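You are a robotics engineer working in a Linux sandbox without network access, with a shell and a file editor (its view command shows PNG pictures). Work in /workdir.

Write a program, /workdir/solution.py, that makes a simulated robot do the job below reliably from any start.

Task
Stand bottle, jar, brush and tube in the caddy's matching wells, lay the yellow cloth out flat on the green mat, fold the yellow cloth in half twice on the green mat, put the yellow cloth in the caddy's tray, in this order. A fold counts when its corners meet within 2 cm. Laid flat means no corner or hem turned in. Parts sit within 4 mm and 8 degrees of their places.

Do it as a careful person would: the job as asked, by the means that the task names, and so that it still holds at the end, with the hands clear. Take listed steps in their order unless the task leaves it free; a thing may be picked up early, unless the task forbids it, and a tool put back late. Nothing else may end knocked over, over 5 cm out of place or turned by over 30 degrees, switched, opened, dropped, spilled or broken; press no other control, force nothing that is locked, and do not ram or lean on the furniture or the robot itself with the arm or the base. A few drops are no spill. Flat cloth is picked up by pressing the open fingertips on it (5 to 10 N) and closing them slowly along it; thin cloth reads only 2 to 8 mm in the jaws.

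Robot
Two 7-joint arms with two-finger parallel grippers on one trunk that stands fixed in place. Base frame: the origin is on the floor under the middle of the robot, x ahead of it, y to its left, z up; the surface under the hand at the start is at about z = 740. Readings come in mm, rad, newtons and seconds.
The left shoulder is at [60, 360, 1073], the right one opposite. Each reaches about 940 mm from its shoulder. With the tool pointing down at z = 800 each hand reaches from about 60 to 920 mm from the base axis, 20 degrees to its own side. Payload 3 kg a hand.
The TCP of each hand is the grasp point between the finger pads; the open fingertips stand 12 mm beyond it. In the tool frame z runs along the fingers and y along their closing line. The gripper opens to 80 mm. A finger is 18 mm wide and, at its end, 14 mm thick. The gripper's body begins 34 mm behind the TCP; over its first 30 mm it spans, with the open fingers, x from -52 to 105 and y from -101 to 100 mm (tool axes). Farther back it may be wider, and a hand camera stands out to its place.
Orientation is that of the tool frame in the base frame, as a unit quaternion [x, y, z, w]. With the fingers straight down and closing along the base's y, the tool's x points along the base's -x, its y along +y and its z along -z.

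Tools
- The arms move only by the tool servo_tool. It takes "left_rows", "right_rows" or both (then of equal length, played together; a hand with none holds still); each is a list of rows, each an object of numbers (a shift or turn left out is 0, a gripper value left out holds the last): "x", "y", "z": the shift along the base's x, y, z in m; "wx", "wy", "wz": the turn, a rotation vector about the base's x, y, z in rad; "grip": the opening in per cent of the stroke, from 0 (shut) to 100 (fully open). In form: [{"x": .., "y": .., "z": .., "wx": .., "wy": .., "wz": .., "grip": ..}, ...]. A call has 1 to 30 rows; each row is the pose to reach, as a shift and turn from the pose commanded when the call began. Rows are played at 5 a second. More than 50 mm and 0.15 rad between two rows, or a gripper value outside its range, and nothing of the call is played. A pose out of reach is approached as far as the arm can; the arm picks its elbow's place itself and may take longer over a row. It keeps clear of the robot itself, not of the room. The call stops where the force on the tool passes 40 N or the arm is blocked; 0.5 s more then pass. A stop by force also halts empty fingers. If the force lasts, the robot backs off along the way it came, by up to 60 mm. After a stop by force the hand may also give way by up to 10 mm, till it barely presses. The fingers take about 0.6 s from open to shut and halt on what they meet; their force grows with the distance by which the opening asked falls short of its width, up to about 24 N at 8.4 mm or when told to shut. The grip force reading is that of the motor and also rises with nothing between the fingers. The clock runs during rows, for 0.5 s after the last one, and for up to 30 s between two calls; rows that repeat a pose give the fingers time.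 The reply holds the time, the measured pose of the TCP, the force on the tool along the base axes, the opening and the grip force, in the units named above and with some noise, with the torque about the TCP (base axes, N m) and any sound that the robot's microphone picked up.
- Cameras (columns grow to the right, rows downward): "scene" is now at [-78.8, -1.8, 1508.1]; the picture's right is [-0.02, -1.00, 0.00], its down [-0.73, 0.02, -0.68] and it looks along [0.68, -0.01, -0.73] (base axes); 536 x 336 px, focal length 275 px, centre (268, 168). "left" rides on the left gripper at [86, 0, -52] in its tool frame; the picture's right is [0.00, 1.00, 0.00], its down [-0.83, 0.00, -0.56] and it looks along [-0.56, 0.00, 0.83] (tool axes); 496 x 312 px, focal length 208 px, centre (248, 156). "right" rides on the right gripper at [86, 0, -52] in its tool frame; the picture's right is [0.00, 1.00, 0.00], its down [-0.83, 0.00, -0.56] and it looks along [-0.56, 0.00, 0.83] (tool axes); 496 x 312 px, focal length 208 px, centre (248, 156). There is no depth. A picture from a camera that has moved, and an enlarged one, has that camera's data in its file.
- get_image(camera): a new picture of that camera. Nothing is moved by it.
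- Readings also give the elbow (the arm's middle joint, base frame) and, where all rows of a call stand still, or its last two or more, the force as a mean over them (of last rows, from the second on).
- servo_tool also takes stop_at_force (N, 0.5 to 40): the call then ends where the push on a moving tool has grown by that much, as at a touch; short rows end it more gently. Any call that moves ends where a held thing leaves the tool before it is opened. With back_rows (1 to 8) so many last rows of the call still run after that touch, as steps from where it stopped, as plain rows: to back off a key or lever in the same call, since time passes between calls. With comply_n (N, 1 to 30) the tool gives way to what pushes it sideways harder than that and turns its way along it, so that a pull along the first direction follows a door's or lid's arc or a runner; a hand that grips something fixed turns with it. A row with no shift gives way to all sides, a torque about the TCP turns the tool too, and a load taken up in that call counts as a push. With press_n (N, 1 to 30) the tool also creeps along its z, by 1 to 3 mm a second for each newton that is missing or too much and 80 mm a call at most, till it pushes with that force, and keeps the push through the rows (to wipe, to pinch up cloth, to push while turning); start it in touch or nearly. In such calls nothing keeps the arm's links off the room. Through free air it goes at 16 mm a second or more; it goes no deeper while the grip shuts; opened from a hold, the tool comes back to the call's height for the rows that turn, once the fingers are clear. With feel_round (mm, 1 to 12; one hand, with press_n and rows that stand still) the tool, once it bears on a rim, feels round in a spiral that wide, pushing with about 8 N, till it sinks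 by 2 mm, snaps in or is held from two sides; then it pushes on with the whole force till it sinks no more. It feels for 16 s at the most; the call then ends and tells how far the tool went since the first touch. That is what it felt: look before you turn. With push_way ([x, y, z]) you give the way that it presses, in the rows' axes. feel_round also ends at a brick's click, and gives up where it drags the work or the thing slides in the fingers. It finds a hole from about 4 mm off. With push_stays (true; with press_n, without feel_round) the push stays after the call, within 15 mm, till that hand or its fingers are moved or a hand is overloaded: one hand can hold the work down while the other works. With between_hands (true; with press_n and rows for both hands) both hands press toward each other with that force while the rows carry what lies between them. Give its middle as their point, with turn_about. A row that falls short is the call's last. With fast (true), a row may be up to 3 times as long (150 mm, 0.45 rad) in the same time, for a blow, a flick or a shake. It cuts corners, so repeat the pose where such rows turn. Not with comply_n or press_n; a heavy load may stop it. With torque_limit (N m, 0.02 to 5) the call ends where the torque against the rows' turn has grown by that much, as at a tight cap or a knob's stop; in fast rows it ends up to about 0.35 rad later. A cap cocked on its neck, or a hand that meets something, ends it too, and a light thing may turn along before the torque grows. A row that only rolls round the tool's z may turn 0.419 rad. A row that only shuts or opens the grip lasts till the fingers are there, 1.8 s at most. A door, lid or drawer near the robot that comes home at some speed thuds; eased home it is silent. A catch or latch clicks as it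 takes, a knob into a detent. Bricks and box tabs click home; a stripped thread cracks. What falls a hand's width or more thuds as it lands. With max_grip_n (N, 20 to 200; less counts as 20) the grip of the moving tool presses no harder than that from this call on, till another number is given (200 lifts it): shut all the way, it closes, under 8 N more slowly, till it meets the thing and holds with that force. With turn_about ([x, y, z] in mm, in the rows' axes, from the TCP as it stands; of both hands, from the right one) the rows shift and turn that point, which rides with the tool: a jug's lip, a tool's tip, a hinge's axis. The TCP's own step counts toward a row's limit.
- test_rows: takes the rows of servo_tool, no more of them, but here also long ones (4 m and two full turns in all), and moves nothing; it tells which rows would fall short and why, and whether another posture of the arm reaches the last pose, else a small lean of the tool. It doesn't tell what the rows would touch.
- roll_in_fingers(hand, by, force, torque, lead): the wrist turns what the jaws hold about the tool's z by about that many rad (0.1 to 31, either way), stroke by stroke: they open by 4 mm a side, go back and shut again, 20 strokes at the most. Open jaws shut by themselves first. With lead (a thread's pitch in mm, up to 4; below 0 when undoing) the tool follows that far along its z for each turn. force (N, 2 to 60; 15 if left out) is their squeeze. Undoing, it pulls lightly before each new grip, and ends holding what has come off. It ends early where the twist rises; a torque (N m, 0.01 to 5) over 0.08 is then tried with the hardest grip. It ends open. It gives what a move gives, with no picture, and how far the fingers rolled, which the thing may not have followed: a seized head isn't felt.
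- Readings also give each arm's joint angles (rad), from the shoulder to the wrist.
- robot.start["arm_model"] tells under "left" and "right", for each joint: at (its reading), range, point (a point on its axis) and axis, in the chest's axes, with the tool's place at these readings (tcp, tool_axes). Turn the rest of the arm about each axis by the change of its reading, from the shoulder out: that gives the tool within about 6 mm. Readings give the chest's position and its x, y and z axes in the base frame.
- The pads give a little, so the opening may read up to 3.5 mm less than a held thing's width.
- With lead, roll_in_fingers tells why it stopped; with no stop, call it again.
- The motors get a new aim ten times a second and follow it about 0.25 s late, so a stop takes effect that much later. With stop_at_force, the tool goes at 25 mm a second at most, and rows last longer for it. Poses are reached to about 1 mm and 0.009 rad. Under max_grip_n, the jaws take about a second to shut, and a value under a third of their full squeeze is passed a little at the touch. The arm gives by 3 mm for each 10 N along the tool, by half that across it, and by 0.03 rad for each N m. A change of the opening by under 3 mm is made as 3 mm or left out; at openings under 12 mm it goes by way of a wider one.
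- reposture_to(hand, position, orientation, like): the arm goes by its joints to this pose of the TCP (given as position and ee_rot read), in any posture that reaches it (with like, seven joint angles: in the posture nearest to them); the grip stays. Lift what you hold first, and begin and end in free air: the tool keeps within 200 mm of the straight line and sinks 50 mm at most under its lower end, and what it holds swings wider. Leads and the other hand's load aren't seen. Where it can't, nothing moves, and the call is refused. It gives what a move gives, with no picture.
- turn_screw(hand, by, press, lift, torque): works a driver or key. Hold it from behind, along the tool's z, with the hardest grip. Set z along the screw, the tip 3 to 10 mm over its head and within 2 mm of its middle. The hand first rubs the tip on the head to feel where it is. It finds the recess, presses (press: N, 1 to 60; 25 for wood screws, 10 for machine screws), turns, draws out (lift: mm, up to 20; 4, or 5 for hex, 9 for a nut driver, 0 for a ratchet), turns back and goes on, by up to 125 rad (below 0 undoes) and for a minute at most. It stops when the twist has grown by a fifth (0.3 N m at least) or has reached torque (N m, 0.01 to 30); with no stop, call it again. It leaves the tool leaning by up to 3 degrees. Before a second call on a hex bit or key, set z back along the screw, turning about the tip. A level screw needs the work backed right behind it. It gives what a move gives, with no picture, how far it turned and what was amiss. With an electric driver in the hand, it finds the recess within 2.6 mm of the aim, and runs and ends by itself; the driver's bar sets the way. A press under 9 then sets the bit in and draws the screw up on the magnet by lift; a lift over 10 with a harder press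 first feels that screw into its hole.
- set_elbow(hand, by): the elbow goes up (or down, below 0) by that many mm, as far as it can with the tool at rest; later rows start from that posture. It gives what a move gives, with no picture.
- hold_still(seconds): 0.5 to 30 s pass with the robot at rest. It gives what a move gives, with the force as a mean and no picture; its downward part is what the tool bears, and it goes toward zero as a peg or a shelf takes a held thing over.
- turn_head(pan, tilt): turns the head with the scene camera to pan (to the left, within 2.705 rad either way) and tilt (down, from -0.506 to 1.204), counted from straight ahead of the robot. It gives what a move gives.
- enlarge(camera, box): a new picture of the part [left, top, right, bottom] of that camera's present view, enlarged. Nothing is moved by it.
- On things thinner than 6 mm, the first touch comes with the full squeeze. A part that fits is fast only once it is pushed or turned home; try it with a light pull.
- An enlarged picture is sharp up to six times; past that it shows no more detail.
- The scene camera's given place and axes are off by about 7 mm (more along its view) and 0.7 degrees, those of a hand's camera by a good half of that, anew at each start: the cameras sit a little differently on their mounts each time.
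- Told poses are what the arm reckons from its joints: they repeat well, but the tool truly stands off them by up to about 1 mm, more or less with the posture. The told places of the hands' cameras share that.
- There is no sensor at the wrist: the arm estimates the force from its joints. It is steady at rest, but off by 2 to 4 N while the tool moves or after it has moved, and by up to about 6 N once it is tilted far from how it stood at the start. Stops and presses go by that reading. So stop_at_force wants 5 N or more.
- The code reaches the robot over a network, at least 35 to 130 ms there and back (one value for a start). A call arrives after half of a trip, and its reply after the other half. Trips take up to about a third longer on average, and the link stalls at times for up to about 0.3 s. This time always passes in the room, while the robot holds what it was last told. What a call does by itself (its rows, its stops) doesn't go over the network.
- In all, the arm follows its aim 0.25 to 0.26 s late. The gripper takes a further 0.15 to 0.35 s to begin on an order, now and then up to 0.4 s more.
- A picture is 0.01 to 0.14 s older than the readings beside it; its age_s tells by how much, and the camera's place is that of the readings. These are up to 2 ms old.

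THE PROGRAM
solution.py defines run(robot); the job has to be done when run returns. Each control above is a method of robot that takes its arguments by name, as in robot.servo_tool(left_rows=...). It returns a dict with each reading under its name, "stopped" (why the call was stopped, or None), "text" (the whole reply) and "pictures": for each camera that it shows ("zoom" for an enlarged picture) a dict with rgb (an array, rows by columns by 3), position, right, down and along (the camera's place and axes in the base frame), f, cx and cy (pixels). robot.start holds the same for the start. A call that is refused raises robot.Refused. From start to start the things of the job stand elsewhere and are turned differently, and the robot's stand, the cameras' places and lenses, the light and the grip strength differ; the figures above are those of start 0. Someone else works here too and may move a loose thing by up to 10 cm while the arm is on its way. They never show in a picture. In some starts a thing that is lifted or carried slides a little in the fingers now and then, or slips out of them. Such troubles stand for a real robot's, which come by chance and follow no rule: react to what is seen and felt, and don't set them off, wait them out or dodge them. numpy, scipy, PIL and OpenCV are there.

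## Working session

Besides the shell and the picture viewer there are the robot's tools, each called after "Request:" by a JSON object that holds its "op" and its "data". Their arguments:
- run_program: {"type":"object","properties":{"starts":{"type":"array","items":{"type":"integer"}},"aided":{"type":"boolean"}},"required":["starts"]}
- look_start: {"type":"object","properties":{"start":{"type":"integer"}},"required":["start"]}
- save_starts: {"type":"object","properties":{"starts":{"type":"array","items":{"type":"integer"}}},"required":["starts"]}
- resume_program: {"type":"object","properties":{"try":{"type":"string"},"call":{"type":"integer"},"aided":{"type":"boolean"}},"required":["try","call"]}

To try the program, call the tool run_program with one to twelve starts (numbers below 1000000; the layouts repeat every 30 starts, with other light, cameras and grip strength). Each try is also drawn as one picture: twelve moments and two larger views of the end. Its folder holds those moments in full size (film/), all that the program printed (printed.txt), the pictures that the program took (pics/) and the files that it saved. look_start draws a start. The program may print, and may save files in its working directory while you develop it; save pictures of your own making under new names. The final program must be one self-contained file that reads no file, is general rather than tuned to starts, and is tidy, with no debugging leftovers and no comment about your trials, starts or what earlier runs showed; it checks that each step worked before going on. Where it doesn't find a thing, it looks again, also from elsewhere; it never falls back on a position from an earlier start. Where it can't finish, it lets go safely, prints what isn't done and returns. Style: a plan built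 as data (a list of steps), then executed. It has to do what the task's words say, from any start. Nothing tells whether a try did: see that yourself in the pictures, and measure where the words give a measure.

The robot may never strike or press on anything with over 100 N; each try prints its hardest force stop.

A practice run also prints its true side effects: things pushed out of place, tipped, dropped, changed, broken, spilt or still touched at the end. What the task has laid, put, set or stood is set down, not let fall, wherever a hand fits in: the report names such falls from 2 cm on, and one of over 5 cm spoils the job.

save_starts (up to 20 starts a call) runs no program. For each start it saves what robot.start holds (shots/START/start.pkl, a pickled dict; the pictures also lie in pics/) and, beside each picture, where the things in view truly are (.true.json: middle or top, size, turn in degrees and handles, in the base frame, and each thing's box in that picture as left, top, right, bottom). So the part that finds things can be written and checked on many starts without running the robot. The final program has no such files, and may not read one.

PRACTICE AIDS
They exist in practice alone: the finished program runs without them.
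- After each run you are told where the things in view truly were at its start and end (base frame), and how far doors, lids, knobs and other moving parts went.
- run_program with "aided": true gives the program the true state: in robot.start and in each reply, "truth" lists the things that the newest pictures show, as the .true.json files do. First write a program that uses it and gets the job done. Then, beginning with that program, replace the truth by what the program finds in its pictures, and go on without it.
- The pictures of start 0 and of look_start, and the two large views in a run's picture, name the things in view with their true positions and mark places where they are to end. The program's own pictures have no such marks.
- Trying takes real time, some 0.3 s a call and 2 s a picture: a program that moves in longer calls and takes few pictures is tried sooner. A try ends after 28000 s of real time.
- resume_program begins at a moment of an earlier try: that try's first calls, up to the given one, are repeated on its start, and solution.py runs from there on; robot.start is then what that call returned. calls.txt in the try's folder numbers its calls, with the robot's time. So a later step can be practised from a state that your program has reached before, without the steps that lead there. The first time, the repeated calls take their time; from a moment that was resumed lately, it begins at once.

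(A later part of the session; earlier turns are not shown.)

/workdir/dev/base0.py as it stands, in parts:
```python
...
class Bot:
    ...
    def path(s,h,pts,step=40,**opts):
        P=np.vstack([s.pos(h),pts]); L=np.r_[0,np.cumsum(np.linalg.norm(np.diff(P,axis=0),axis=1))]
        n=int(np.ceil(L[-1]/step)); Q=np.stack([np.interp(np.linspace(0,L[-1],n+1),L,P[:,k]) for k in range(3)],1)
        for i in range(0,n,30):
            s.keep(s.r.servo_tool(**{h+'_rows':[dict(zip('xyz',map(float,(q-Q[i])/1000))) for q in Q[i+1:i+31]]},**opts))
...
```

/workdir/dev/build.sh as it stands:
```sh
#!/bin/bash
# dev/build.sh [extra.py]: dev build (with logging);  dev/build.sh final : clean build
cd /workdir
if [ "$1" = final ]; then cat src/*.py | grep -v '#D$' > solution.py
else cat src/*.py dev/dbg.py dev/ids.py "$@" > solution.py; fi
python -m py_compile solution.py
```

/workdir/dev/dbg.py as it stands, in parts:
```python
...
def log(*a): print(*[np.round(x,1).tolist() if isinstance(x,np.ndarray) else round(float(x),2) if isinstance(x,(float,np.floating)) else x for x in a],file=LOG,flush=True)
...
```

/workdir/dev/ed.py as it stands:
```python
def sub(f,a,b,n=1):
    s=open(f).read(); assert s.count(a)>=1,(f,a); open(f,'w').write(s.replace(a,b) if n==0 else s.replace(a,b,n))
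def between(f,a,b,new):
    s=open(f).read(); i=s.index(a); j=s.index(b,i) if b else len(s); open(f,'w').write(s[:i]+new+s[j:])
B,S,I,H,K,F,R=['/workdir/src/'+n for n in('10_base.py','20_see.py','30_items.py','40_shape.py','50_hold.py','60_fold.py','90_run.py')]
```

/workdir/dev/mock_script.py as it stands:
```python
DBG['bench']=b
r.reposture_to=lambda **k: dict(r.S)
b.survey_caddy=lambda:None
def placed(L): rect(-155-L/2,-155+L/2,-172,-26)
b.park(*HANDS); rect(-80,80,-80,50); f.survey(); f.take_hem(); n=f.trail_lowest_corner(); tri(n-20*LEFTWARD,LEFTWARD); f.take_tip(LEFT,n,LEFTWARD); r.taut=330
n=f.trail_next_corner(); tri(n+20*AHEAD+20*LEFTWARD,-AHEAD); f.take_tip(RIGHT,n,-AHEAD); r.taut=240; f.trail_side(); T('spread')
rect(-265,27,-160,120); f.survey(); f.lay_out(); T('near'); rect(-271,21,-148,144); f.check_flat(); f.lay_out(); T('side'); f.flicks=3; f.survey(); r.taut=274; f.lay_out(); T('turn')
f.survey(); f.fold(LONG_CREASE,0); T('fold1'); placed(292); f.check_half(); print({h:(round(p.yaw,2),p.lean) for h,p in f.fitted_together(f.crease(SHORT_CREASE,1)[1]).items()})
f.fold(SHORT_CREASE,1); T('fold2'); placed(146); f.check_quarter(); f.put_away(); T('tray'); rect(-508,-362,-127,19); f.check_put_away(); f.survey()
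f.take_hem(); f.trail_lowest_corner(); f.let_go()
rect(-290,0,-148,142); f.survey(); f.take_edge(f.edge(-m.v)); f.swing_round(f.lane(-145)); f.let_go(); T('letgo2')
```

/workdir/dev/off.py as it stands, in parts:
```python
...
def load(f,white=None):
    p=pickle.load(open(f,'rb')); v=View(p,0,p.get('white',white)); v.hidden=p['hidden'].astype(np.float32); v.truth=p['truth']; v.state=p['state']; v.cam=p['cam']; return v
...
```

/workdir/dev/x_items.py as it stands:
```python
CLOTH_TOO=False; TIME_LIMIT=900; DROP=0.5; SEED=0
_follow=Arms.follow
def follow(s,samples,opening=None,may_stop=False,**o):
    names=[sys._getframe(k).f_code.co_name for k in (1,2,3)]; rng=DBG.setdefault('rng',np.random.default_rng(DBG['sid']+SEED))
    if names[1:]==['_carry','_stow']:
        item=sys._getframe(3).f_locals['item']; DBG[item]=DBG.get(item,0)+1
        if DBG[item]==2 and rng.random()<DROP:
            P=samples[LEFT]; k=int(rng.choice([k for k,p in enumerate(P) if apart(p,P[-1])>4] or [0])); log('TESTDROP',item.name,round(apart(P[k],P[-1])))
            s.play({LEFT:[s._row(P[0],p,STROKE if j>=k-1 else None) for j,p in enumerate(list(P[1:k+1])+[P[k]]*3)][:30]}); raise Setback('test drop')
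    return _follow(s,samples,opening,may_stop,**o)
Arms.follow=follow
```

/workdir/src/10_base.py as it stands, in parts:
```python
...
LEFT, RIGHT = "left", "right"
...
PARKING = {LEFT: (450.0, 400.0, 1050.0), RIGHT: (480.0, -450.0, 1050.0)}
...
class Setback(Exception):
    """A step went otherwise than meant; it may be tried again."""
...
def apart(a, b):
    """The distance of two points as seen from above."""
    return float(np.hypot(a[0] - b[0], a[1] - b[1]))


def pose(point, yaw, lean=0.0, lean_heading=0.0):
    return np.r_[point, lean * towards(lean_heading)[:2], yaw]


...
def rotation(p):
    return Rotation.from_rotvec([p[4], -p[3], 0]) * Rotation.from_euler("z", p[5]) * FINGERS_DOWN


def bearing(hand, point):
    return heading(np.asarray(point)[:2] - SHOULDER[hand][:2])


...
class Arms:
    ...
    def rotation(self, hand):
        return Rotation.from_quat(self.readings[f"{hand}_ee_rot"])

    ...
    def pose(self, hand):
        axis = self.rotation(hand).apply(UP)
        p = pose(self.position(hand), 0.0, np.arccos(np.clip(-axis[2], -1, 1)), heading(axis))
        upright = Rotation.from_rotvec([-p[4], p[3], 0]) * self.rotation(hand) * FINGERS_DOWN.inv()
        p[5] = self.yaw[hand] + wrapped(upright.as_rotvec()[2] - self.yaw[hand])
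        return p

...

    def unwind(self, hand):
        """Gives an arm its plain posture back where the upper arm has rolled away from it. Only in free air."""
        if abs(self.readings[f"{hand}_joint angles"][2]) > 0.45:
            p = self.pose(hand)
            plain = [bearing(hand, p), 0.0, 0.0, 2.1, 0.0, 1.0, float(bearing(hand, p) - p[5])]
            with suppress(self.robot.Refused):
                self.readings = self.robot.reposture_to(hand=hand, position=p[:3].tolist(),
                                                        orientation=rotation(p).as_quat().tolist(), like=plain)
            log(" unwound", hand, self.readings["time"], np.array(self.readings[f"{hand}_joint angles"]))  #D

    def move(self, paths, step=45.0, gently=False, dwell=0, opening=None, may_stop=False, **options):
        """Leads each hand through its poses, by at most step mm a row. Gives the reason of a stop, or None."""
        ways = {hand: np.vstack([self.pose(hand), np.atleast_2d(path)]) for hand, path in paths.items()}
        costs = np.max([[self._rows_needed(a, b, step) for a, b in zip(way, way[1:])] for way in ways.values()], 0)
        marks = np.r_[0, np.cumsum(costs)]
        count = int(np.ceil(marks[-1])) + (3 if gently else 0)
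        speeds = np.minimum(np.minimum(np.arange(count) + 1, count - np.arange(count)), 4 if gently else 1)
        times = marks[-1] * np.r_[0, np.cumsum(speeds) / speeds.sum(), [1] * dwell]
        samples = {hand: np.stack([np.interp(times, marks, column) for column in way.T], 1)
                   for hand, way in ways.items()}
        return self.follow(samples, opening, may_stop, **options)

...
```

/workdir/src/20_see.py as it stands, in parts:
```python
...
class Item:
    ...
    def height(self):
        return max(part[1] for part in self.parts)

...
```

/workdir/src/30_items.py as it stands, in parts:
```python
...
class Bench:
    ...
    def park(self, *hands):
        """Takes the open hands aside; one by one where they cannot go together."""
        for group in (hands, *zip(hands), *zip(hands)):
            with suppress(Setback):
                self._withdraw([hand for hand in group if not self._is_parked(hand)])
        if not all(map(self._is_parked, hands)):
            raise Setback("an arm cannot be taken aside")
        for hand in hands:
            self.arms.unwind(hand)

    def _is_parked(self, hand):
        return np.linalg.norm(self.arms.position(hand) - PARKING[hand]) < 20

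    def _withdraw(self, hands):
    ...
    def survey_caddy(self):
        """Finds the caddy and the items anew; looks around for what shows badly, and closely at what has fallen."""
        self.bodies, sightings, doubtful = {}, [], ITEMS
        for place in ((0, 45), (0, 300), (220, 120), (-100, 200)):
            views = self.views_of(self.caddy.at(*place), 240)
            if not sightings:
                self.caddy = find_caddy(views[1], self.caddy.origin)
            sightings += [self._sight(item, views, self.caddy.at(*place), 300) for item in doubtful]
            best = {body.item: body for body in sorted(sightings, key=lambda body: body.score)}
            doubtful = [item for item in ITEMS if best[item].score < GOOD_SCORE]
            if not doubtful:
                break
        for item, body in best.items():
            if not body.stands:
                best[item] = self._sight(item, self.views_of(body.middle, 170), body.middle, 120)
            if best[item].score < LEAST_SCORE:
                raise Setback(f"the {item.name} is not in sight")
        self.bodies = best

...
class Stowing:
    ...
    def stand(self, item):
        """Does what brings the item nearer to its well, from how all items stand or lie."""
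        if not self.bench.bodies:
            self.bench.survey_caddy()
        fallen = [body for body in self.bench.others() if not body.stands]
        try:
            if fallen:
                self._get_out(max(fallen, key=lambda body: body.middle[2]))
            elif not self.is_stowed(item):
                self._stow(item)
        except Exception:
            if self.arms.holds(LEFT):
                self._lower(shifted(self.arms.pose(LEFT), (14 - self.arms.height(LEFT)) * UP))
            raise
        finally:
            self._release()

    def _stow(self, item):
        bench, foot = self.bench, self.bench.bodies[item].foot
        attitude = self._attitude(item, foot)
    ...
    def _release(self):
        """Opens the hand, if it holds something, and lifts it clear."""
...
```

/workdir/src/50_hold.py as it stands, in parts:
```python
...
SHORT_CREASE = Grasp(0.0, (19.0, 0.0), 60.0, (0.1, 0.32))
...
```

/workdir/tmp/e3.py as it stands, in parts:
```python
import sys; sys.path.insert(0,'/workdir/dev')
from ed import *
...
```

```bash
cd /workdir && grep -E "^(1[5-9][0-9]|2[0-9][0-9])" runs/029_start6/calls.txt | head -0; python - <<'E'
import pickle,glob,numpy as np
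for f in sorted(glob.glob('/workdir/runs/029_start6/views/*.pkl'))[-4:]:
    s=pickle.load(open(f,'rb'))['state']; print(f[-7:],s['time'],s['left_position'],s['left_joint angles'])
p=pickle.load(open(glob.glob('/workdir/shots/*/start.pkl')[0],'rb')); print([j['range'] for j in p['arm_model']['left']['joints']] if 'joints' in p['arm_model']['left'] else p['arm_model']['left'])
E
grep -h unwound runs/029_*/log.txt | awk '{$3="";print}' | sort | uniq -c | sort -rn | head -12; grep -c . runs/029_start6/calls.txt; grep -E " 33[0-9]\.| 34[01]\." runs/029_start6/calls.txt | cut -c1-120; tail -3 runs/029_start6/trace.txt | cut -c1-150
```

```text
044.pkl 295.9 [511.5, 194.8, 979.2] [0.337, -0.07, 0.014, 2.409, -0.002, 0.808, -1.822]
045.pkl 301.5 [470.4, 182.7, 910.5] [0.361, -0.019, 0.047, 2.571, 0.002, 0.586, -1.758]
046.pkl 304.5 [438.8, 179.3, 909.7] [0.326, -0.087, 0.12, 2.656, 0.016, 0.571, -0.33]
047.pkl 307.4 [437.5, 146.2, 910.2] [0.288, -0.054, 0.23, 2.613, 0.019, 0.581, 1.14]
{'at': [-0.07069, -0.36582, 0.04643, 2.69741, 0.02409, 0.81088, -0.04398], 'range': [[-2.86234, 2.86234], [-1.72788, 1.72788], [-2.86234, 2.86234], [0.10472, 3.03687], [-2.86234, 2.86234], [-0.57596, 3.12414], [-3.64774, 2.07694]], 'point': [[60.0, 360.0, 0.0], [60.0, 360.0, 0.0], [-52.8, 352.0, 295.1], [24.3, 353.6, 324.6], [359.0, 366.2, 119.5], [359.0, 366.2, 119.5], [446.8, 370.0, 12.4]], 'axis': [[0.0, 0.0, -1.0], [-0.0707, 0.9975, 0.0], [0.3568, 0.0253, -0.9338], [-0.0274, 0.9995, 0.0166], [-0.7235, -0.0313, 0.6896], [-0.044, 0.999, -0.0008], [0.0011, 0.0009, 1.0]], 'slides': [False, False, False, False, False, False, False], 'tcp': [446.7, 369.9, -87.6], 'tool_axes': [[-1.0, 0.0, 0.0011], [0.0, 1.0, -0.0009], [-0.0011, -0.0009, -1.0]]}
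     12 unwound left  [-1.0, -0.9, 1.5, 2.3, 1.0, 1.2, 0.5]
      7 unwound left  [0.2, -0.1, 0.3, 2.5, 0.1, 0.8, -0.4]
      6 unwound left  [0.3, -0.4, 0.1, 2.8, 0.1, 0.8, -0.4]
      6 unwound left  [-0.8, -1.1, 1.3, 2.6, 1.1, 1.3, 0.4]
      4 unwound left  [0.3, -0.3, 0.2, 2.6, 0.1, 0.8, -0.4]
      4 unwound left  [0.3, -0.2, 0.0, 2.6, 0.0, 0.8, -0.4]
      4 unwound left  [-1.1, -1.3, 1.4, 2.4, 1.2, 1.5, 0.4]
      4 unwound left  [-0.9, -1.1, 1.3, 2.4, 1.1, 1.4, 0.4]
      4 unwound left  [-0.3, -0.5, 0.2, 2.6, 0.1, 1.0, -0.2]
      3 unwound left  [0.2, -0.1, 0.3, 2.5, 0.0, 0.8, -0.4]
      2 unwound left  [0.3, -0.1, 0.2, 2.5, 0.0, 0.8, -0.4]
      2 unwound left  [-1.1, -1.2, 1.4, 2.4, 1.2, 1.5, 0.4]
229
164 331.4 s servo_tool
165 333.6 s servo_tool
166 335.2 s servo_tool
167 337.4 s servo_tool
168 339.1 s servo_tool
169 340.4 s servo_tool
170 341.2 s servo_tool
171 341.9 s servo_tool
385.0 12  l [500.8, 287.7, 999.1] F[1.4, 0.7, 0.6] w80.0 g0.1 
385.8 12  l [499.1, 290.0, 1000.8] F[1.5, 1.1, 0.8] w80.0 g0.2 
386.5 11  l [497.0, 294.7, 1005.0] F[1.3, 0.7, 0.1] w80.0 g0.1 
```

```bash
cd /workdir && cat > tmp/e4.py <<'E'
import sys; sys.path.insert(0,'/workdir/dev')
from ed import *
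between(B,'    def unwind(self, hand):','    def move(self','''    def is_twisted(self, hand):
        """Whether the upper arm or the forearm has rolled far from the plain posture."""
        angles = self.readings[f"{hand}_joint angles"]
        return abs(angles[2]) > 0.45 or abs(angles[4]) > 1.5

    def reposture(self, hand, p):
        """Takes an arm to a pose by its joints, in the plain posture if there is one. Only in free air."""
        plain = [bearing(hand, p), 0.0, 0.0, 2.1, 0.0, 1.0, float(bearing(hand, p) - p[5])]
        with suppress(self.robot.Refused):
            self.readings = self.robot.reposture_to(hand=hand, position=p[:3].tolist(),
                                                    orientation=rotation(p).as_quat().tolist(), like=plain)
            self.yaw[hand] = p[5]
        log(" unwound", hand, self.readings["time"], np.array(self.readings[f"{hand}_joint angles"]))  #D

    def unwind(self, hand):
        if self.is_twisted(hand):
            self.reposture(hand, self.pose(hand))

''')
sub(I,'''        if not all(map(self._is_parked, hands)):
            raise Setback("an arm cannot be taken aside")
        for hand in hands:
            self.arms.unwind(hand)
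''','''        for hand in hands:
            if self.arms.height(hand) > 100 and (self.arms.is_twisted(hand) or not self._is_parked(hand)):
                self.arms.reposture(hand, pose(PARKING[hand], 0.0))
        if not all(map(self._is_parked, hands)):
            raise Setback("an arm cannot be taken aside")
''')
sub(I,'''        finally:
            self._release()
''','''        finally:
            self._release()
        if self.arms.is_twisted(LEFT):
            self.bench.park(LEFT)
''')
sub(I,'''            if not body.stands:
                best[item]''','''            if not body.stands or apart(body.foot, self.caddy.origin) > 220:
                best[item]''')
sub(I,'''and closely at what has fallen."""''','''and closely at what has strayed."""''')
E
python tmp/e4.py; sed -i 's/DROP=0.5; SEED=0/DROP=0.0; SEED=0/' dev/x_items.py; dev/build.sh dev/x_items.py; cat dev/ids.py | head -12 | cut -c1-200
```

```text
START_IDS={0: [585.0, 352.9, 978.2], 1: [481.4, 411.8, 1045.0], 2: [598.9, 338.4, 1065.6], 3: [446.6, 369.8, 985.5], 4: [490.5, 294.4, 1006.5], 5: [586.3, 349.4, 1040.2], 6: [480.7, 376.1, 1026.0], 7:
def start_id(robot):
    return min(START_IDS,key=lambda k:np.linalg.norm(np.array(START_IDS[k])-robot.start['left_position']))
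```

Request:
{"op": "resume_program", "data": {"try": "029_start6", "call": 168, "aided": true}}

```text
start 6: the program ran to its end; ended at 613 s after 139 calls; force stops 0; side effects: none; picture: runs/030_start6/film.png
truly, at the start (base frame, mm): alcohol bottle middle [442.0, 187.0, 788.0], turned -45.0 degrees; flux jar middle [445.0, 42.0, 765.0], turned -45.0 degrees; dusting brush middle [371.0, 110.0, 783.0], turned -45.0 degrees; swab tube middle [513.0, 117.0, 778.0], turned -45.0 degrees; yellow cloth middle [784.0, -168.0, 758.0], its own corners [[857.0, -103.0, 741.0], [831.0, -190.0, 741.0], [752.0, -223.0, 744.0], [694.0, -95.0, 741.0]], 21% lying open; green mat top [792.0, -156.0, 740.0], turned -45.0 degrees; caddy's tray top [445.0, 113.0, 744.0], turned -45.0 degrees; cleaning caddy middle [470.0, 138.0, 751.0], turned -45.0 degrees
truly, at the end (base frame, mm): alcohol bottle middle [488.0, 276.0, 788.0], turned -45.0 degrees; flux jar middle [533.0, 229.0, 765.0], turned 75.0 degrees; dusting brush middle [577.0, 187.0, 783.0], turned 39.0 degrees; swab tube middle [611.0, 152.0, 778.0], turned -45.0 degrees; yellow cloth middle [784.0, -168.0, 758.0], its own corners [[857.0, -103.0, 741.0], [831.0, -190.0, 741.0], [752.0, -223.0, 744.0], [694.0, -95.0, 741.0]], 21% lying open; green mat top [792.0, -156.0, 740.0], turned -45.0 degrees; caddy's tray top [446.0, 113.0, 744.0], turned -45.0 degrees; cleaning caddy middle [470.0, 138.0, 751.0], turned -45.0 degrees
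All is done.
```

```bash
cd /workdir && ls runs | tail -1; python dev/si.py 030; grep unwound runs/030*/log.txt | head -3
```

```text
030_start6
start6 raise brush t90->8 <an arm fell short of its aim> raise brush t90->4 brush+0 tube+0 DONE 586.5 
{'bottle': (0, 0.9), 'jar': (0, 0.7), 'brush': (0.1, 0.68), 'tube': (0.12, 0.75)}
 unwound left 347.4 [-0.3, -0.5, 0.2, 2.6, 0.1, 1.0, -0.2]
 unwound left 367.4 [-0.9, -1.1, 1.3, 2.4, 1.1, 1.4, 0.4]
 unwound left 380.2 [0.8, 0.5, -0.8, 2.0, 0.5, 0.9, 0.8]
```

```bash
cd /workdir && cat dev/sum.py && cat > dev/x_cloth.py <<'E'
TIME_LIMIT=800
def VARIANT(s):
    return {'SHORT_CREASE':replace(SHORT_CREASE,opening=[60.,50.,70.][s%3])}
E
dev/build.sh dev/x_cloth.py && python dev/mock.py 2>&1 | tail -3
```

```text
# dev/sum.py RUN [starts]: one line per attempt
import sys,re,glob,ast
run=sys.argv[1]
dirs=[f'/workdir/runs/{run}_start{s}' for s in sys.argv[2:]] or sorted(glob.glob(f'/workdir/runs/{run}_*'),key=lambda d:int(re.findall(r'start(\d+)',d)[0]))
N=lambda t:re.sub(r'\.0\b','',t).replace(', ',',')
SHORT={'lay the cloth out flat':'flat','fold the cloth in half again':'FOLD2','fold the cloth in half':'FOLD1','put the cloth':'TRAY'}
for d in dirs:
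    print('==',d.split('_',1)[1]); o=[]
    for l in open(d+'/log.txt'):
        w=l.split()
        if l.startswith(' pinch'): o.append(w[1][0].upper()+('%.1f'%float(w[-3]) if w[-1]=='OK' else 'x')+('!' if w[-1]=='OK' and float(w[-2])<12 else ''))
        elif l.startswith(' stretch'): o.append('s%.0f'%float(w[2]))
        elif l.startswith('ACT'): o.append(w[1].upper())
        elif l.startswith('STOP') and '40 N' in l: o.append('**40N@'+w[1])
        elif 'TRUE survey' in l or 'TRUE intray' in l: o.append('o'+w[-2]+w[2])
        elif l.startswith(' shape ['):
            g=dict(re.findall(r'(sides|stray|gaps|trueoff|meet|area) (\[.*?\]|\d+)',N(l))); a=int(g['area']); m=ast.literal_eval(g['meet']) or [0]*6
            if a>700: o.append(f"st{g['stray']} g{g['gaps']} t{g['trueoff']} a{a}")
            elif m[1]<70 and m[2]>200: o.append(N(f"m{m[:2]} {g['sides']} st{g['stray']} g{g['gaps']}"))
            elif m[5]<90 and a>150: o.append(N(f"m{m} {g['sides']} st{g['stray']} g{g['gaps']}"))
        elif l.startswith('SETBACK'):
            why=l.split(' : ')[1].strip().replace("'",'')
            if re.search(r'\[check_',why) and not o: continue
            print('  ',*o,'|',round(float(w[1])),'' if re.search(r'\[check_',why) else N(why)[:100]); o=[]
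        elif l.startswith('DONE') and 'find' not in l: print('  ',*o,'| DONE',round(float(w[1])),next((v for k,v in SHORT.items() if k in l),' '.join(w[4:5]))); o=[]
    if o: print('  ',*o)
fold2 228
tray 259
letgo2 327
```

Request:
{"op": "run_program", "data": {"starts": [0,1,2,3,4,5,7,8,9,13,17,24], "aided": true}}

```text
start 0: the program ran to its end; ended at 820 s after 498 calls; force stops 0; side effects: none; picture: runs/031_start0/film.png
truly, at the start (base frame, mm): alcohol bottle middle [477.0, 152.0, 788.0], turned -45.0 degrees; flux jar middle [481.0, 7.0, 765.0], turned -45.0 degrees; dusting brush middle [407.0, 74.0, 783.0], turned -45.0 degrees; swab tube middle [548.0, 81.0, 778.0], turned -45.0 degrees; yellow cloth middle [819.0, -204.0, 758.0], its own corners [[892.0, -138.0, 741.0], [866.0, -225.0, 741.0], [788.0, -258.0, 744.0], [729.0, -131.0, 741.0]], 21% lying open; caddy's tray top [481.0, 78.0, 744.0], turned -45.0 degrees; cleaning caddy middle [506.0, 103.0, 751.0], turned -45.0 degrees
truly, at the end (base frame, mm): alcohol bottle middle [524.0, 241.0, 788.0], turned -45.0 degrees; flux jar middle [569.0, 194.0, 765.0], turned -45.0 degrees; dusting brush middle [612.0, 153.0, 783.0], turned -45.0 degrees; swab tube middle [648.0, 116.0, 778.0], turned -45.0 degrees; yellow cloth middle [700.0, -166.0, 745.0], its own corners [[754.0, 20.0, 742.0], [526.0, -111.0, 754.0], [756.0, -245.0, 757.0], [869.0, -229.0, 754.0]], 72% lying open; green mat top [827.0, -191.0, 740.0], turned -45.0 degrees; caddy's tray top [481.0, 78.0, 744.0], turned -45.0 degrees; cleaning caddy middle [505.0, 103.0, 751.0], turned -45.0 degrees
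Not done: lay the cloth out flat on the mat; fold the cloth in half; fold the cloth in half again; put the cloth in the tray; leave all items in their wells

start 1: the program ran to its end; ended at 841 s after 517 calls; force stops 0; side effects: none; picture: runs/031_start1/film.png
truly, at the start (base frame, mm): alcohol bottle middle [477.0, 223.0, 788.0], turned -45.0 degrees; flux jar middle [481.0, 78.0, 765.0], turned -45.0 degrees; dusting brush middle [407.0, 145.0, 783.0], turned -45.0 degrees; swab tube middle [548.0, 152.0, 778.0], turned -45.0 degrees; yellow cloth middle [819.0, -133.0, 758.0], its own corners [[892.0, -68.0, 741.0], [866.0, -154.0, 741.0], [788.0, -187.0, 744.0], [729.0, -60.0, 741.0]], 21% lying open; green mat top [827.0, -120.0, 740.0], turned -45.0 degrees; caddy's tray top [481.0, 148.0, 744.0], turned -45.0 degrees; cleaning caddy middle [506.0, 173.0, 751.0], turned -45.0 degrees
truly, at the end (base frame, mm): alcohol bottle middle [524.0, 310.0, 788.0], turned -45.0 degrees; flux jar middle [568.0, 265.0, 765.0], turned -45.0 degrees; dusting brush middle [611.0, 221.0, 783.0], turned -38.0 degrees; swab tube middle [647.0, 187.0, 778.0], turned -25.0 degrees; yellow cloth middle [735.0, -56.0, 745.0], its own corners [[727.0, -197.0, 741.0], [544.0, -58.0, 743.0], [732.0, 136.0, 759.0], [868.0, -39.0, 741.0]], 83% lying open; green mat top [827.0, -120.0, 740.0], turned -45.0 degrees; caddy's tray top [480.0, 148.0, 744.0], turned -45.0 degrees; cleaning caddy middle [505.0, 173.0, 751.0], turned -45.0 degrees
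Not done: lay the cloth out flat on the mat; fold the cloth in half; fold the cloth in half again; put the cloth in the tray; leave all items in their wells

start 2: the program ran to its end; ended at 594 s after 331 calls; force stops 0; side effects: none; picture: runs/031_start2/film.png
truly, at the start (base frame, mm): alcohol bottle middle [477.0, 152.0, 788.0], turned -45.0 degrees; flux jar middle [481.0, 7.0, 765.0], turned -45.0 degrees; dusting brush middle [407.0, 74.0, 783.0], turned -45.0 degrees; swab tube middle [548.0, 81.0, 778.0], turned -45.0 degrees; yellow cloth middle [819.0, -204.0, 758.0], its own corners [[892.0, -138.0, 741.0], [866.0, -225.0, 741.0], [788.0, -258.0, 744.0], [729.0, -131.0, 741.0]], 21% lying open; green mat top [827.0, -191.0, 740.0], turned -45.0 degrees; caddy's tray top [481.0, 78.0, 744.0], turned -45.0 degrees; cleaning caddy middle [506.0, 103.0, 751.0], turned -45.0 degrees
truly, at the end (base frame, mm): alcohol bottle middle [524.0, 240.0, 788.0], turned -43.0 degrees; flux jar middle [570.0, 194.0, 765.0], turned -51.0 degrees; dusting brush middle [613.0, 152.0, 783.0], turned -45.0 degrees; swab tube middle [648.0, 117.0, 778.0], turned -45.0 degrees; yellow cloth middle [646.0, -146.0, 743.0], its own corners [[494.0, -81.0, 741.0], [498.0, -95.0, 750.0], [702.0, -300.0, 746.0], [700.0, -295.0, 742.0]], 51% lying open; green mat top [827.0, -191.0, 740.0], turned -45.0 degrees; caddy's tray top [481.0, 78.0, 744.0], turned -45.0 degrees; cleaning caddy middle [506.0, 103.0, 751.0], turned -45.0 degrees
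Not done: fold the cloth in half again; put the cloth in the tray; leave all items in their wells

start 3: the program ran to its end; ended at 808 s after 479 calls; force stops 1, the hardest at 40 N; side effects: none; picture: runs/031_start3/film.png
truly, at the start (base frame, mm): alcohol bottle middle [442.0, 187.0, 788.0], turned -45.0 degrees; flux jar middle [445.0, 42.0, 765.0], turned -45.0 degrees; dusting brush middle [371.0, 110.0, 783.0], turned -45.0 degrees; swab tube middle [513.0, 117.0, 778.0], turned -45.0 degrees; yellow cloth middle [784.0, -168.0, 758.0], its own corners [[857.0, -103.0, 741.0], [831.0, -190.0, 741.0], [752.0, -223.0, 744.0], [694.0, -95.0, 741.0]], 21% lying open; green mat top [792.0, -156.0, 740.0], turned -45.0 degrees; caddy's tray top [445.0, 113.0, 744.0], turned -45.0 degrees; cleaning caddy middle [470.0, 138.0, 751.0], turned -45.0 degrees
truly, at the end (base frame, mm): alcohol bottle middle [488.0, 276.0, 788.0], turned -45.0 degrees; flux jar middle [534.0, 229.0, 765.0], turned -45.0 degrees; dusting brush middle [576.0, 187.0, 783.0], turned -45.0 degrees; swab tube middle [611.0, 150.0, 778.0], turned -45.0 degrees; yellow cloth middle [698.0, -88.0, 743.0], its own corners [[492.0, -76.0, 743.0], [690.0, -287.0, 743.0], [902.0, -101.0, 749.0], [714.0, 78.0, 749.0]], 95% lying open; green mat top [792.0, -156.0, 740.0], turned -45.0 degrees; caddy's tray top [445.0, 113.0, 744.0], turned -45.0 degrees; cleaning caddy middle [470.0, 138.0, 751.0], turned -45.0 degrees
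Not done: lay the cloth out flat on the mat; fold the cloth in half; fold the cloth in half again; put the cloth in the tray; leave all items in their wells

start 4: the program ran to its end; ended at 856 s after 466 calls; force stops 0; side effects: none; picture: runs/031_start4/film.png
truly, at the start (base frame, mm): alcohol bottle middle [477.0, 152.0, 788.0], turned -45.0 degrees; flux jar middle [481.0, 7.0, 765.0], turned -45.0 degrees; dusting brush middle [407.0, 74.0, 783.0], turned -45.0 degrees; swab tube middle [548.0, 81.0, 778.0], turned -45.0 degrees; yellow cloth middle [819.0, -204.0, 758.0], its own corners [[892.0, -138.0, 741.0], [866.0, -225.0, 741.0], [788.0, -258.0, 744.0], [729.0, -131.0, 741.0]], 21% lying open; green mat top [827.0, -191.0, 740.0], turned -45.0 degrees; caddy's tray top [481.0, 78.0, 744.0], turned -45.0 degrees; cleaning caddy middle [506.0, 103.0, 751.0], turned -45.0 degrees
truly, at the end (base frame, mm): alcohol bottle middle [524.0, 241.0, 788.0], turned -134.0 degrees; flux jar middle [568.0, 195.0, 765.0], turned -44.0 degrees; dusting brush middle [611.0, 153.0, 783.0], turned -45.0 degrees; swab tube middle [647.0, 118.0, 778.0], turned 177.0 degrees; yellow cloth middle [734.0, -105.0, 745.0], its own corners [[543.0, -145.0, 744.0], [797.0, -276.0, 741.0], [779.0, 0.0, 743.0], [761.0, -10.0, 745.0]], 63% lying open; green mat top [827.0, -191.0, 740.0], turned -45.0 degrees; caddy's tray top [481.0, 78.0, 744.0], turned -45.0 degrees; cleaning caddy middle [505.0, 103.0, 751.0], turned -45.0 degrees
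Not done: lay the cloth out flat on the mat; fold the cloth in half; fold the cloth in half again; put the cloth in the tray; leave all items in their wells

start 5: the program ran to its end; ended at 830 s after 497 calls; force stops 0; side effects: none; picture: runs/031_start5/film.png
truly, at the start (base frame, mm): alcohol bottle middle [477.0, 152.0, 788.0], turned -45.0 degrees; flux jar middle [481.0, 7.0, 765.0], turned -45.0 degrees; dusting brush middle [407.0, 74.0, 783.0], turned -45.0 degrees; swab tube middle [548.0, 81.0, 778.0], turned -45.0 degrees; yellow cloth middle [819.0, -204.0, 758.0], its own corners [[892.0, -138.0, 741.0], [866.0, -225.0, 741.0], [788.0, -258.0, 744.0], [729.0, -131.0, 741.0]], 21% lying open; green mat top [827.0, -191.0, 740.0], turned -45.0 degrees; caddy's tray top [481.0, 78.0, 744.0], turned -45.0 degrees; cleaning caddy middle [506.0, 103.0, 751.0], turned -45.0 degrees
truly, at the end (base frame, mm): alcohol bottle middle [523.0, 240.0, 788.0], turned -45.0 degrees; flux jar middle [569.0, 193.0, 765.0], turned -40.0 degrees; dusting brush middle [613.0, 150.0, 783.0], turned -45.0 degrees; swab tube middle [648.0, 116.0, 778.0], turned -45.0 degrees; yellow cloth middle [653.0, -117.0, 758.0], its own corners [[784.0, -119.0, 744.0], [589.0, -148.0, 741.0], [655.0, -170.0, 741.0], [701.0, -114.0, 741.0]], 24% lying open; green mat top [827.0, -191.0, 740.0], turned -45.0 degrees; caddy's tray top [481.0, 78.0, 744.0], turned -45.0 degrees; cleaning caddy middle [506.0, 103.0, 751.0], turned -45.0 degrees
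Not done: lay the cloth out flat on the mat; fold the cloth in half; fold the cloth in half again; put the cloth in the tray; leave all items in their wells

start 7: the program ran to its end; ended at 701 s after 471 calls; force stops 1, the hardest at 48 N; side effects: bench cloth on the floor; picture: runs/031_start7/film.png
truly, at the start (base frame, mm): alcohol bottle middle [477.0, 223.0, 788.0], turned -45.0 degrees; flux jar middle [481.0, 78.0, 765.0], turned -45.0 degrees; dusting brush middle [407.0, 145.0, 783.0], turned -45.0 degrees; swab tube middle [548.0, 152.0, 778.0], turned -45.0 degrees; yellow cloth middle [819.0, -133.0, 758.0], its own corners [[892.0, -68.0, 741.0], [866.0, -154.0, 741.0], [788.0, -187.0, 744.0], [729.0, -60.0, 741.0]], 21% lying open; green mat top [827.0, -120.0, 740.0], turned -45.0 degrees; caddy's tray top [481.0, 148.0, 744.0], turned -45.0 degrees; cleaning caddy middle [506.0, 173.0, 751.0], turned -45.0 degrees
truly, at the end (base frame, mm): alcohol bottle middle [523.0, 311.0, 788.0], turned -55.0 degrees; flux jar middle [570.0, 264.0, 765.0], turned -44.0 degrees; dusting brush middle [611.0, 223.0, 783.0], turned -45.0 degrees; swab tube middle [648.0, 187.0, 778.0], turned -45.0 degrees; yellow cloth middle [499.0, -153.0, 12.0], its own corners [[648.0, -192.0, 1.0], [362.0, -246.0, 1.0], [426.0, -87.0, 6.0], [606.0, -68.0, 6.0]], 44% lying open; green mat top [827.0, -120.0, 740.0], turned -45.0 degrees; caddy's tray top [480.0, 149.0, 744.0], turned -45.0 degrees; cleaning caddy middle [505.0, 174.0, 751.0], turned -45.0 degrees
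Not done: lay the cloth out flat on the mat; fold the cloth in half; fold the cloth in half again; put the cloth in the tray; leave all items in their wells

start 8: the program ran to its end; ended at 812 s after 484 calls; force stops 0; side effects: none; picture: runs/031_start8/film.png
truly, at the start (base frame, mm): alcohol bottle middle [442.0, 258.0, 788.0], turned -45.0 degrees; flux jar middle [445.0, 113.0, 765.0], turned -45.0 degrees; dusting brush middle [371.0, 180.0, 783.0], turned -45.0 degrees; swab tube middle [513.0, 187.0, 778.0], turned -45.0 degrees; yellow cloth middle [784.0, -98.0, 758.0], its own corners [[857.0, -32.0, 741.0], [831.0, -119.0, 741.0], [752.0, -152.0, 744.0], [694.0, -24.0, 741.0]], 21% lying open; green mat top [792.0, -85.0, 740.0], turned -45.0 degrees; caddy's tray top [445.0, 184.0, 744.0], turned -45.0 degrees; cleaning caddy middle [470.0, 209.0, 751.0], turned -45.0 degrees
truly, at the end (base frame, mm): alcohol bottle middle [488.0, 346.0, 788.0], turned -45.0 degrees; flux jar middle [534.0, 300.0, 765.0], turned -45.0 degrees; dusting brush middle [576.0, 258.0, 783.0], turned -45.0 degrees; swab tube middle [612.0, 222.0, 778.0], turned -44.0 degrees; yellow cloth middle [677.0, -41.0, 746.0], its own corners [[683.0, -248.0, 743.0], [527.0, -38.0, 741.0], [713.0, 162.0, 741.0], [719.0, -11.0, 743.0]], 71% lying open; green mat top [792.0, -85.0, 740.0], turned -45.0 degrees; caddy's tray top [445.0, 184.0, 744.0], turned -45.0 degrees; cleaning caddy middle [470.0, 209.0, 751.0], turned -45.0 degrees
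Not done: lay the cloth out flat on the mat; fold the cloth in half; fold the cloth in half again; put the cloth in the tray; leave all items in their wells

start 9: the program ran to its end; ended at 827 s after 487 calls; force stops 0; side effects: none; picture: runs/031_start9/film.png
truly, at the start (base frame, mm): alcohol bottle middle [477.0, 152.0, 788.0], turned -45.0 degrees; flux jar middle [481.0, 7.0, 765.0], turned -45.0 degrees; dusting brush middle [407.0, 74.0, 783.0], turned -45.0 degrees; swab tube middle [548.0, 81.0, 778.0], turned -45.0 degrees; yellow cloth middle [819.0, -204.0, 758.0], its own corners [[892.0, -138.0, 741.0], [866.0, -225.0, 741.0], [788.0, -258.0, 744.0], [729.0, -131.0, 741.0]], 21% lying open; green mat top [827.0, -191.0, 740.0], turned -45.0 degrees; caddy's tray top [481.0, 78.0, 744.0], turned -45.0 degrees; cleaning caddy middle [506.0, 103.0, 751.0], turned -45.0 degrees
truly, at the end (base frame, mm): alcohol bottle middle [523.0, 238.0, 788.0], turned -45.0 degrees; flux jar middle [569.0, 192.0, 765.0], turned -45.0 degrees; dusting brush middle [612.0, 151.0, 783.0], turned -45.0 degrees; swab tube middle [649.0, 116.0, 778.0], turned -44.0 degrees; yellow cloth middle [723.0, -135.0, 746.0], its own corners [[523.0, -126.0, 741.0], [728.0, -333.0, 748.0], [858.0, -186.0, 741.0], [742.0, 67.0, 741.0]], 85% lying open; green mat top [827.0, -191.0, 740.0], turned -45.0 degrees; caddy's tray top [481.0, 78.0, 744.0], turned -45.0 degrees; cleaning caddy middle [505.0, 102.0, 751.0], turned -45.0 degrees
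Not done: lay the cloth out flat on the mat; fold the cloth in half; fold the cloth in half again; put the cloth in the tray; leave all items in their wells

start 13: the program ran to its end; ended at 832 s after 485 calls; force stops 0; side effects: none; picture: runs/031_start13/film.png
truly, at the start (base frame, mm): alcohol bottle middle [442.0, 187.0, 788.0], turned -45.0 degrees; flux jar middle [445.0, 42.0, 765.0], turned -45.0 degrees; dusting brush middle [371.0, 110.0, 783.0], turned -45.0 degrees; swab tube middle [513.0, 117.0, 778.0], turned -45.0 degrees; yellow cloth middle [784.0, -168.0, 758.0], its own corners [[857.0, -103.0, 741.0], [831.0, -190.0, 741.0], [752.0, -223.0, 744.0], [694.0, -95.0, 741.0]], 21% lying open; green mat top [792.0, -156.0, 740.0], turned -45.0 degrees; caddy's tray top [445.0, 113.0, 744.0], turned -45.0 degrees; cleaning caddy middle [470.0, 138.0, 751.0], turned -45.0 degrees
truly, at the end (base frame, mm): alcohol bottle middle [488.0, 276.0, 788.0], turned -45.0 degrees; flux jar middle [536.0, 231.0, 765.0], turned -45.0 degrees; dusting brush middle [577.0, 188.0, 783.0], turned -46.0 degrees; swab tube middle [613.0, 154.0, 778.0], turned -45.0 degrees; yellow cloth middle [608.0, -118.0, 743.0], its own corners [[669.0, -269.0, 749.0], [669.0, -265.0, 743.0], [454.0, -63.0, 741.0], [457.0, -74.0, 748.0]], 49% lying open; green mat top [792.0, -156.0, 740.0], turned -45.0 degrees; caddy's tray top [446.0, 114.0, 744.0], turned -45.0 degrees; cleaning caddy middle [470.0, 139.0, 751.0], turned -45.0 degrees
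Not done: fold the cloth in half again; put the cloth in the tray; leave all items in their wells

start 17: the program ran to its end; ended at 814 s after 511 calls; force stops 0; side effects: none; picture: runs/031_start17/film.png
truly, at the start (base frame, mm): alcohol bottle middle [407.0, 223.0, 788.0], turned -45.0 degrees; flux jar middle [410.0, 78.0, 765.0], turned -45.0 degrees; dusting brush middle [336.0, 145.0, 783.0], turned -45.0 degrees; swab tube middle [477.0, 152.0, 778.0], turned -45.0 degrees; yellow cloth middle [749.0, -133.0, 758.0], its own corners [[822.0, -68.0, 741.0], [795.0, -154.0, 741.0], [717.0, -187.0, 744.0], [659.0, -60.0, 741.0]], 21% lying open; green mat top [757.0, -120.0, 740.0], turned -45.0 degrees; caddy's tray top [410.0, 148.0, 744.0], turned -45.0 degrees; cleaning caddy middle [435.0, 173.0, 751.0], turned -45.0 degrees
truly, at the end (base frame, mm): alcohol bottle middle [454.0, 310.0, 788.0], turned -45.0 degrees; flux jar middle [500.0, 263.0, 765.0], turned -45.0 degrees; dusting brush middle [542.0, 223.0, 783.0], turned -45.0 degrees; swab tube middle [577.0, 187.0, 778.0], turned -45.0 degrees; yellow cloth middle [633.0, -39.0, 742.0], its own corners [[616.0, 166.0, 743.0], [833.0, -24.0, 744.0], [652.0, -246.0, 742.0], [493.0, -21.0, 741.0]], 93% lying open; green mat top [757.0, -120.0, 740.0], turned -45.0 degrees; caddy's tray top [410.0, 149.0, 744.0], turned -45.0 degrees; cleaning caddy middle [435.0, 173.0, 751.0], turned -45.0 degrees
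Not done: lay the cloth out flat on the mat; fold the cloth in half; fold the cloth in half again; put the cloth in the tray; leave all items in their wells

start 24: the program ran to its end; ended at 827 s after 517 calls; force stops 0; side effects: none; picture: runs/031_start24/film.png
truly, at the start (base frame, mm): alcohol bottle middle [407.0, 223.0, 788.0], turned -45.0 degrees; flux jar middle [410.0, 78.0, 765.0], turned -45.0 degrees; dusting brush middle [336.0, 145.0, 783.0], turned -45.0 degrees; swab tube middle [477.0, 152.0, 778.0], turned -45.0 degrees; yellow cloth middle [749.0, -133.0, 758.0], its own corners [[822.0, -68.0, 741.0], [795.0, -154.0, 741.0], [717.0, -187.0, 744.0], [659.0, -60.0, 741.0]], 21% lying open; green mat top [757.0, -120.0, 740.0], turned -45.0 degrees; caddy's tray top [410.0, 148.0, 744.0], turned -45.0 degrees; cleaning caddy middle [435.0, 173.0, 751.0], turned -45.0 degrees
truly, at the end (base frame, mm): alcohol bottle middle [453.0, 311.0, 788.0], turned -45.0 degrees; flux jar middle [499.0, 266.0, 765.0], turned -45.0 degrees; dusting brush middle [542.0, 223.0, 783.0], turned -45.0 degrees; swab tube middle [576.0, 187.0, 778.0], turned -45.0 degrees; yellow cloth middle [653.0, -39.0, 745.0], its own corners [[615.0, 107.0, 741.0], [483.0, -44.0, 741.0], [654.0, -242.0, 745.0], [851.0, -33.0, 742.0]], 83% lying open; green mat top [757.0, -120.0, 740.0], turned -45.0 degrees; caddy's tray top [410.0, 149.0, 744.0], turned -45.0 degrees; cleaning caddy middle [435.0, 174.0, 751.0], turned -45.0 degrees
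Not done: lay the cloth out flat on the mat; fold the cloth in half; fold the cloth in half again; put the cloth in the tray; leave all items in their wells
```

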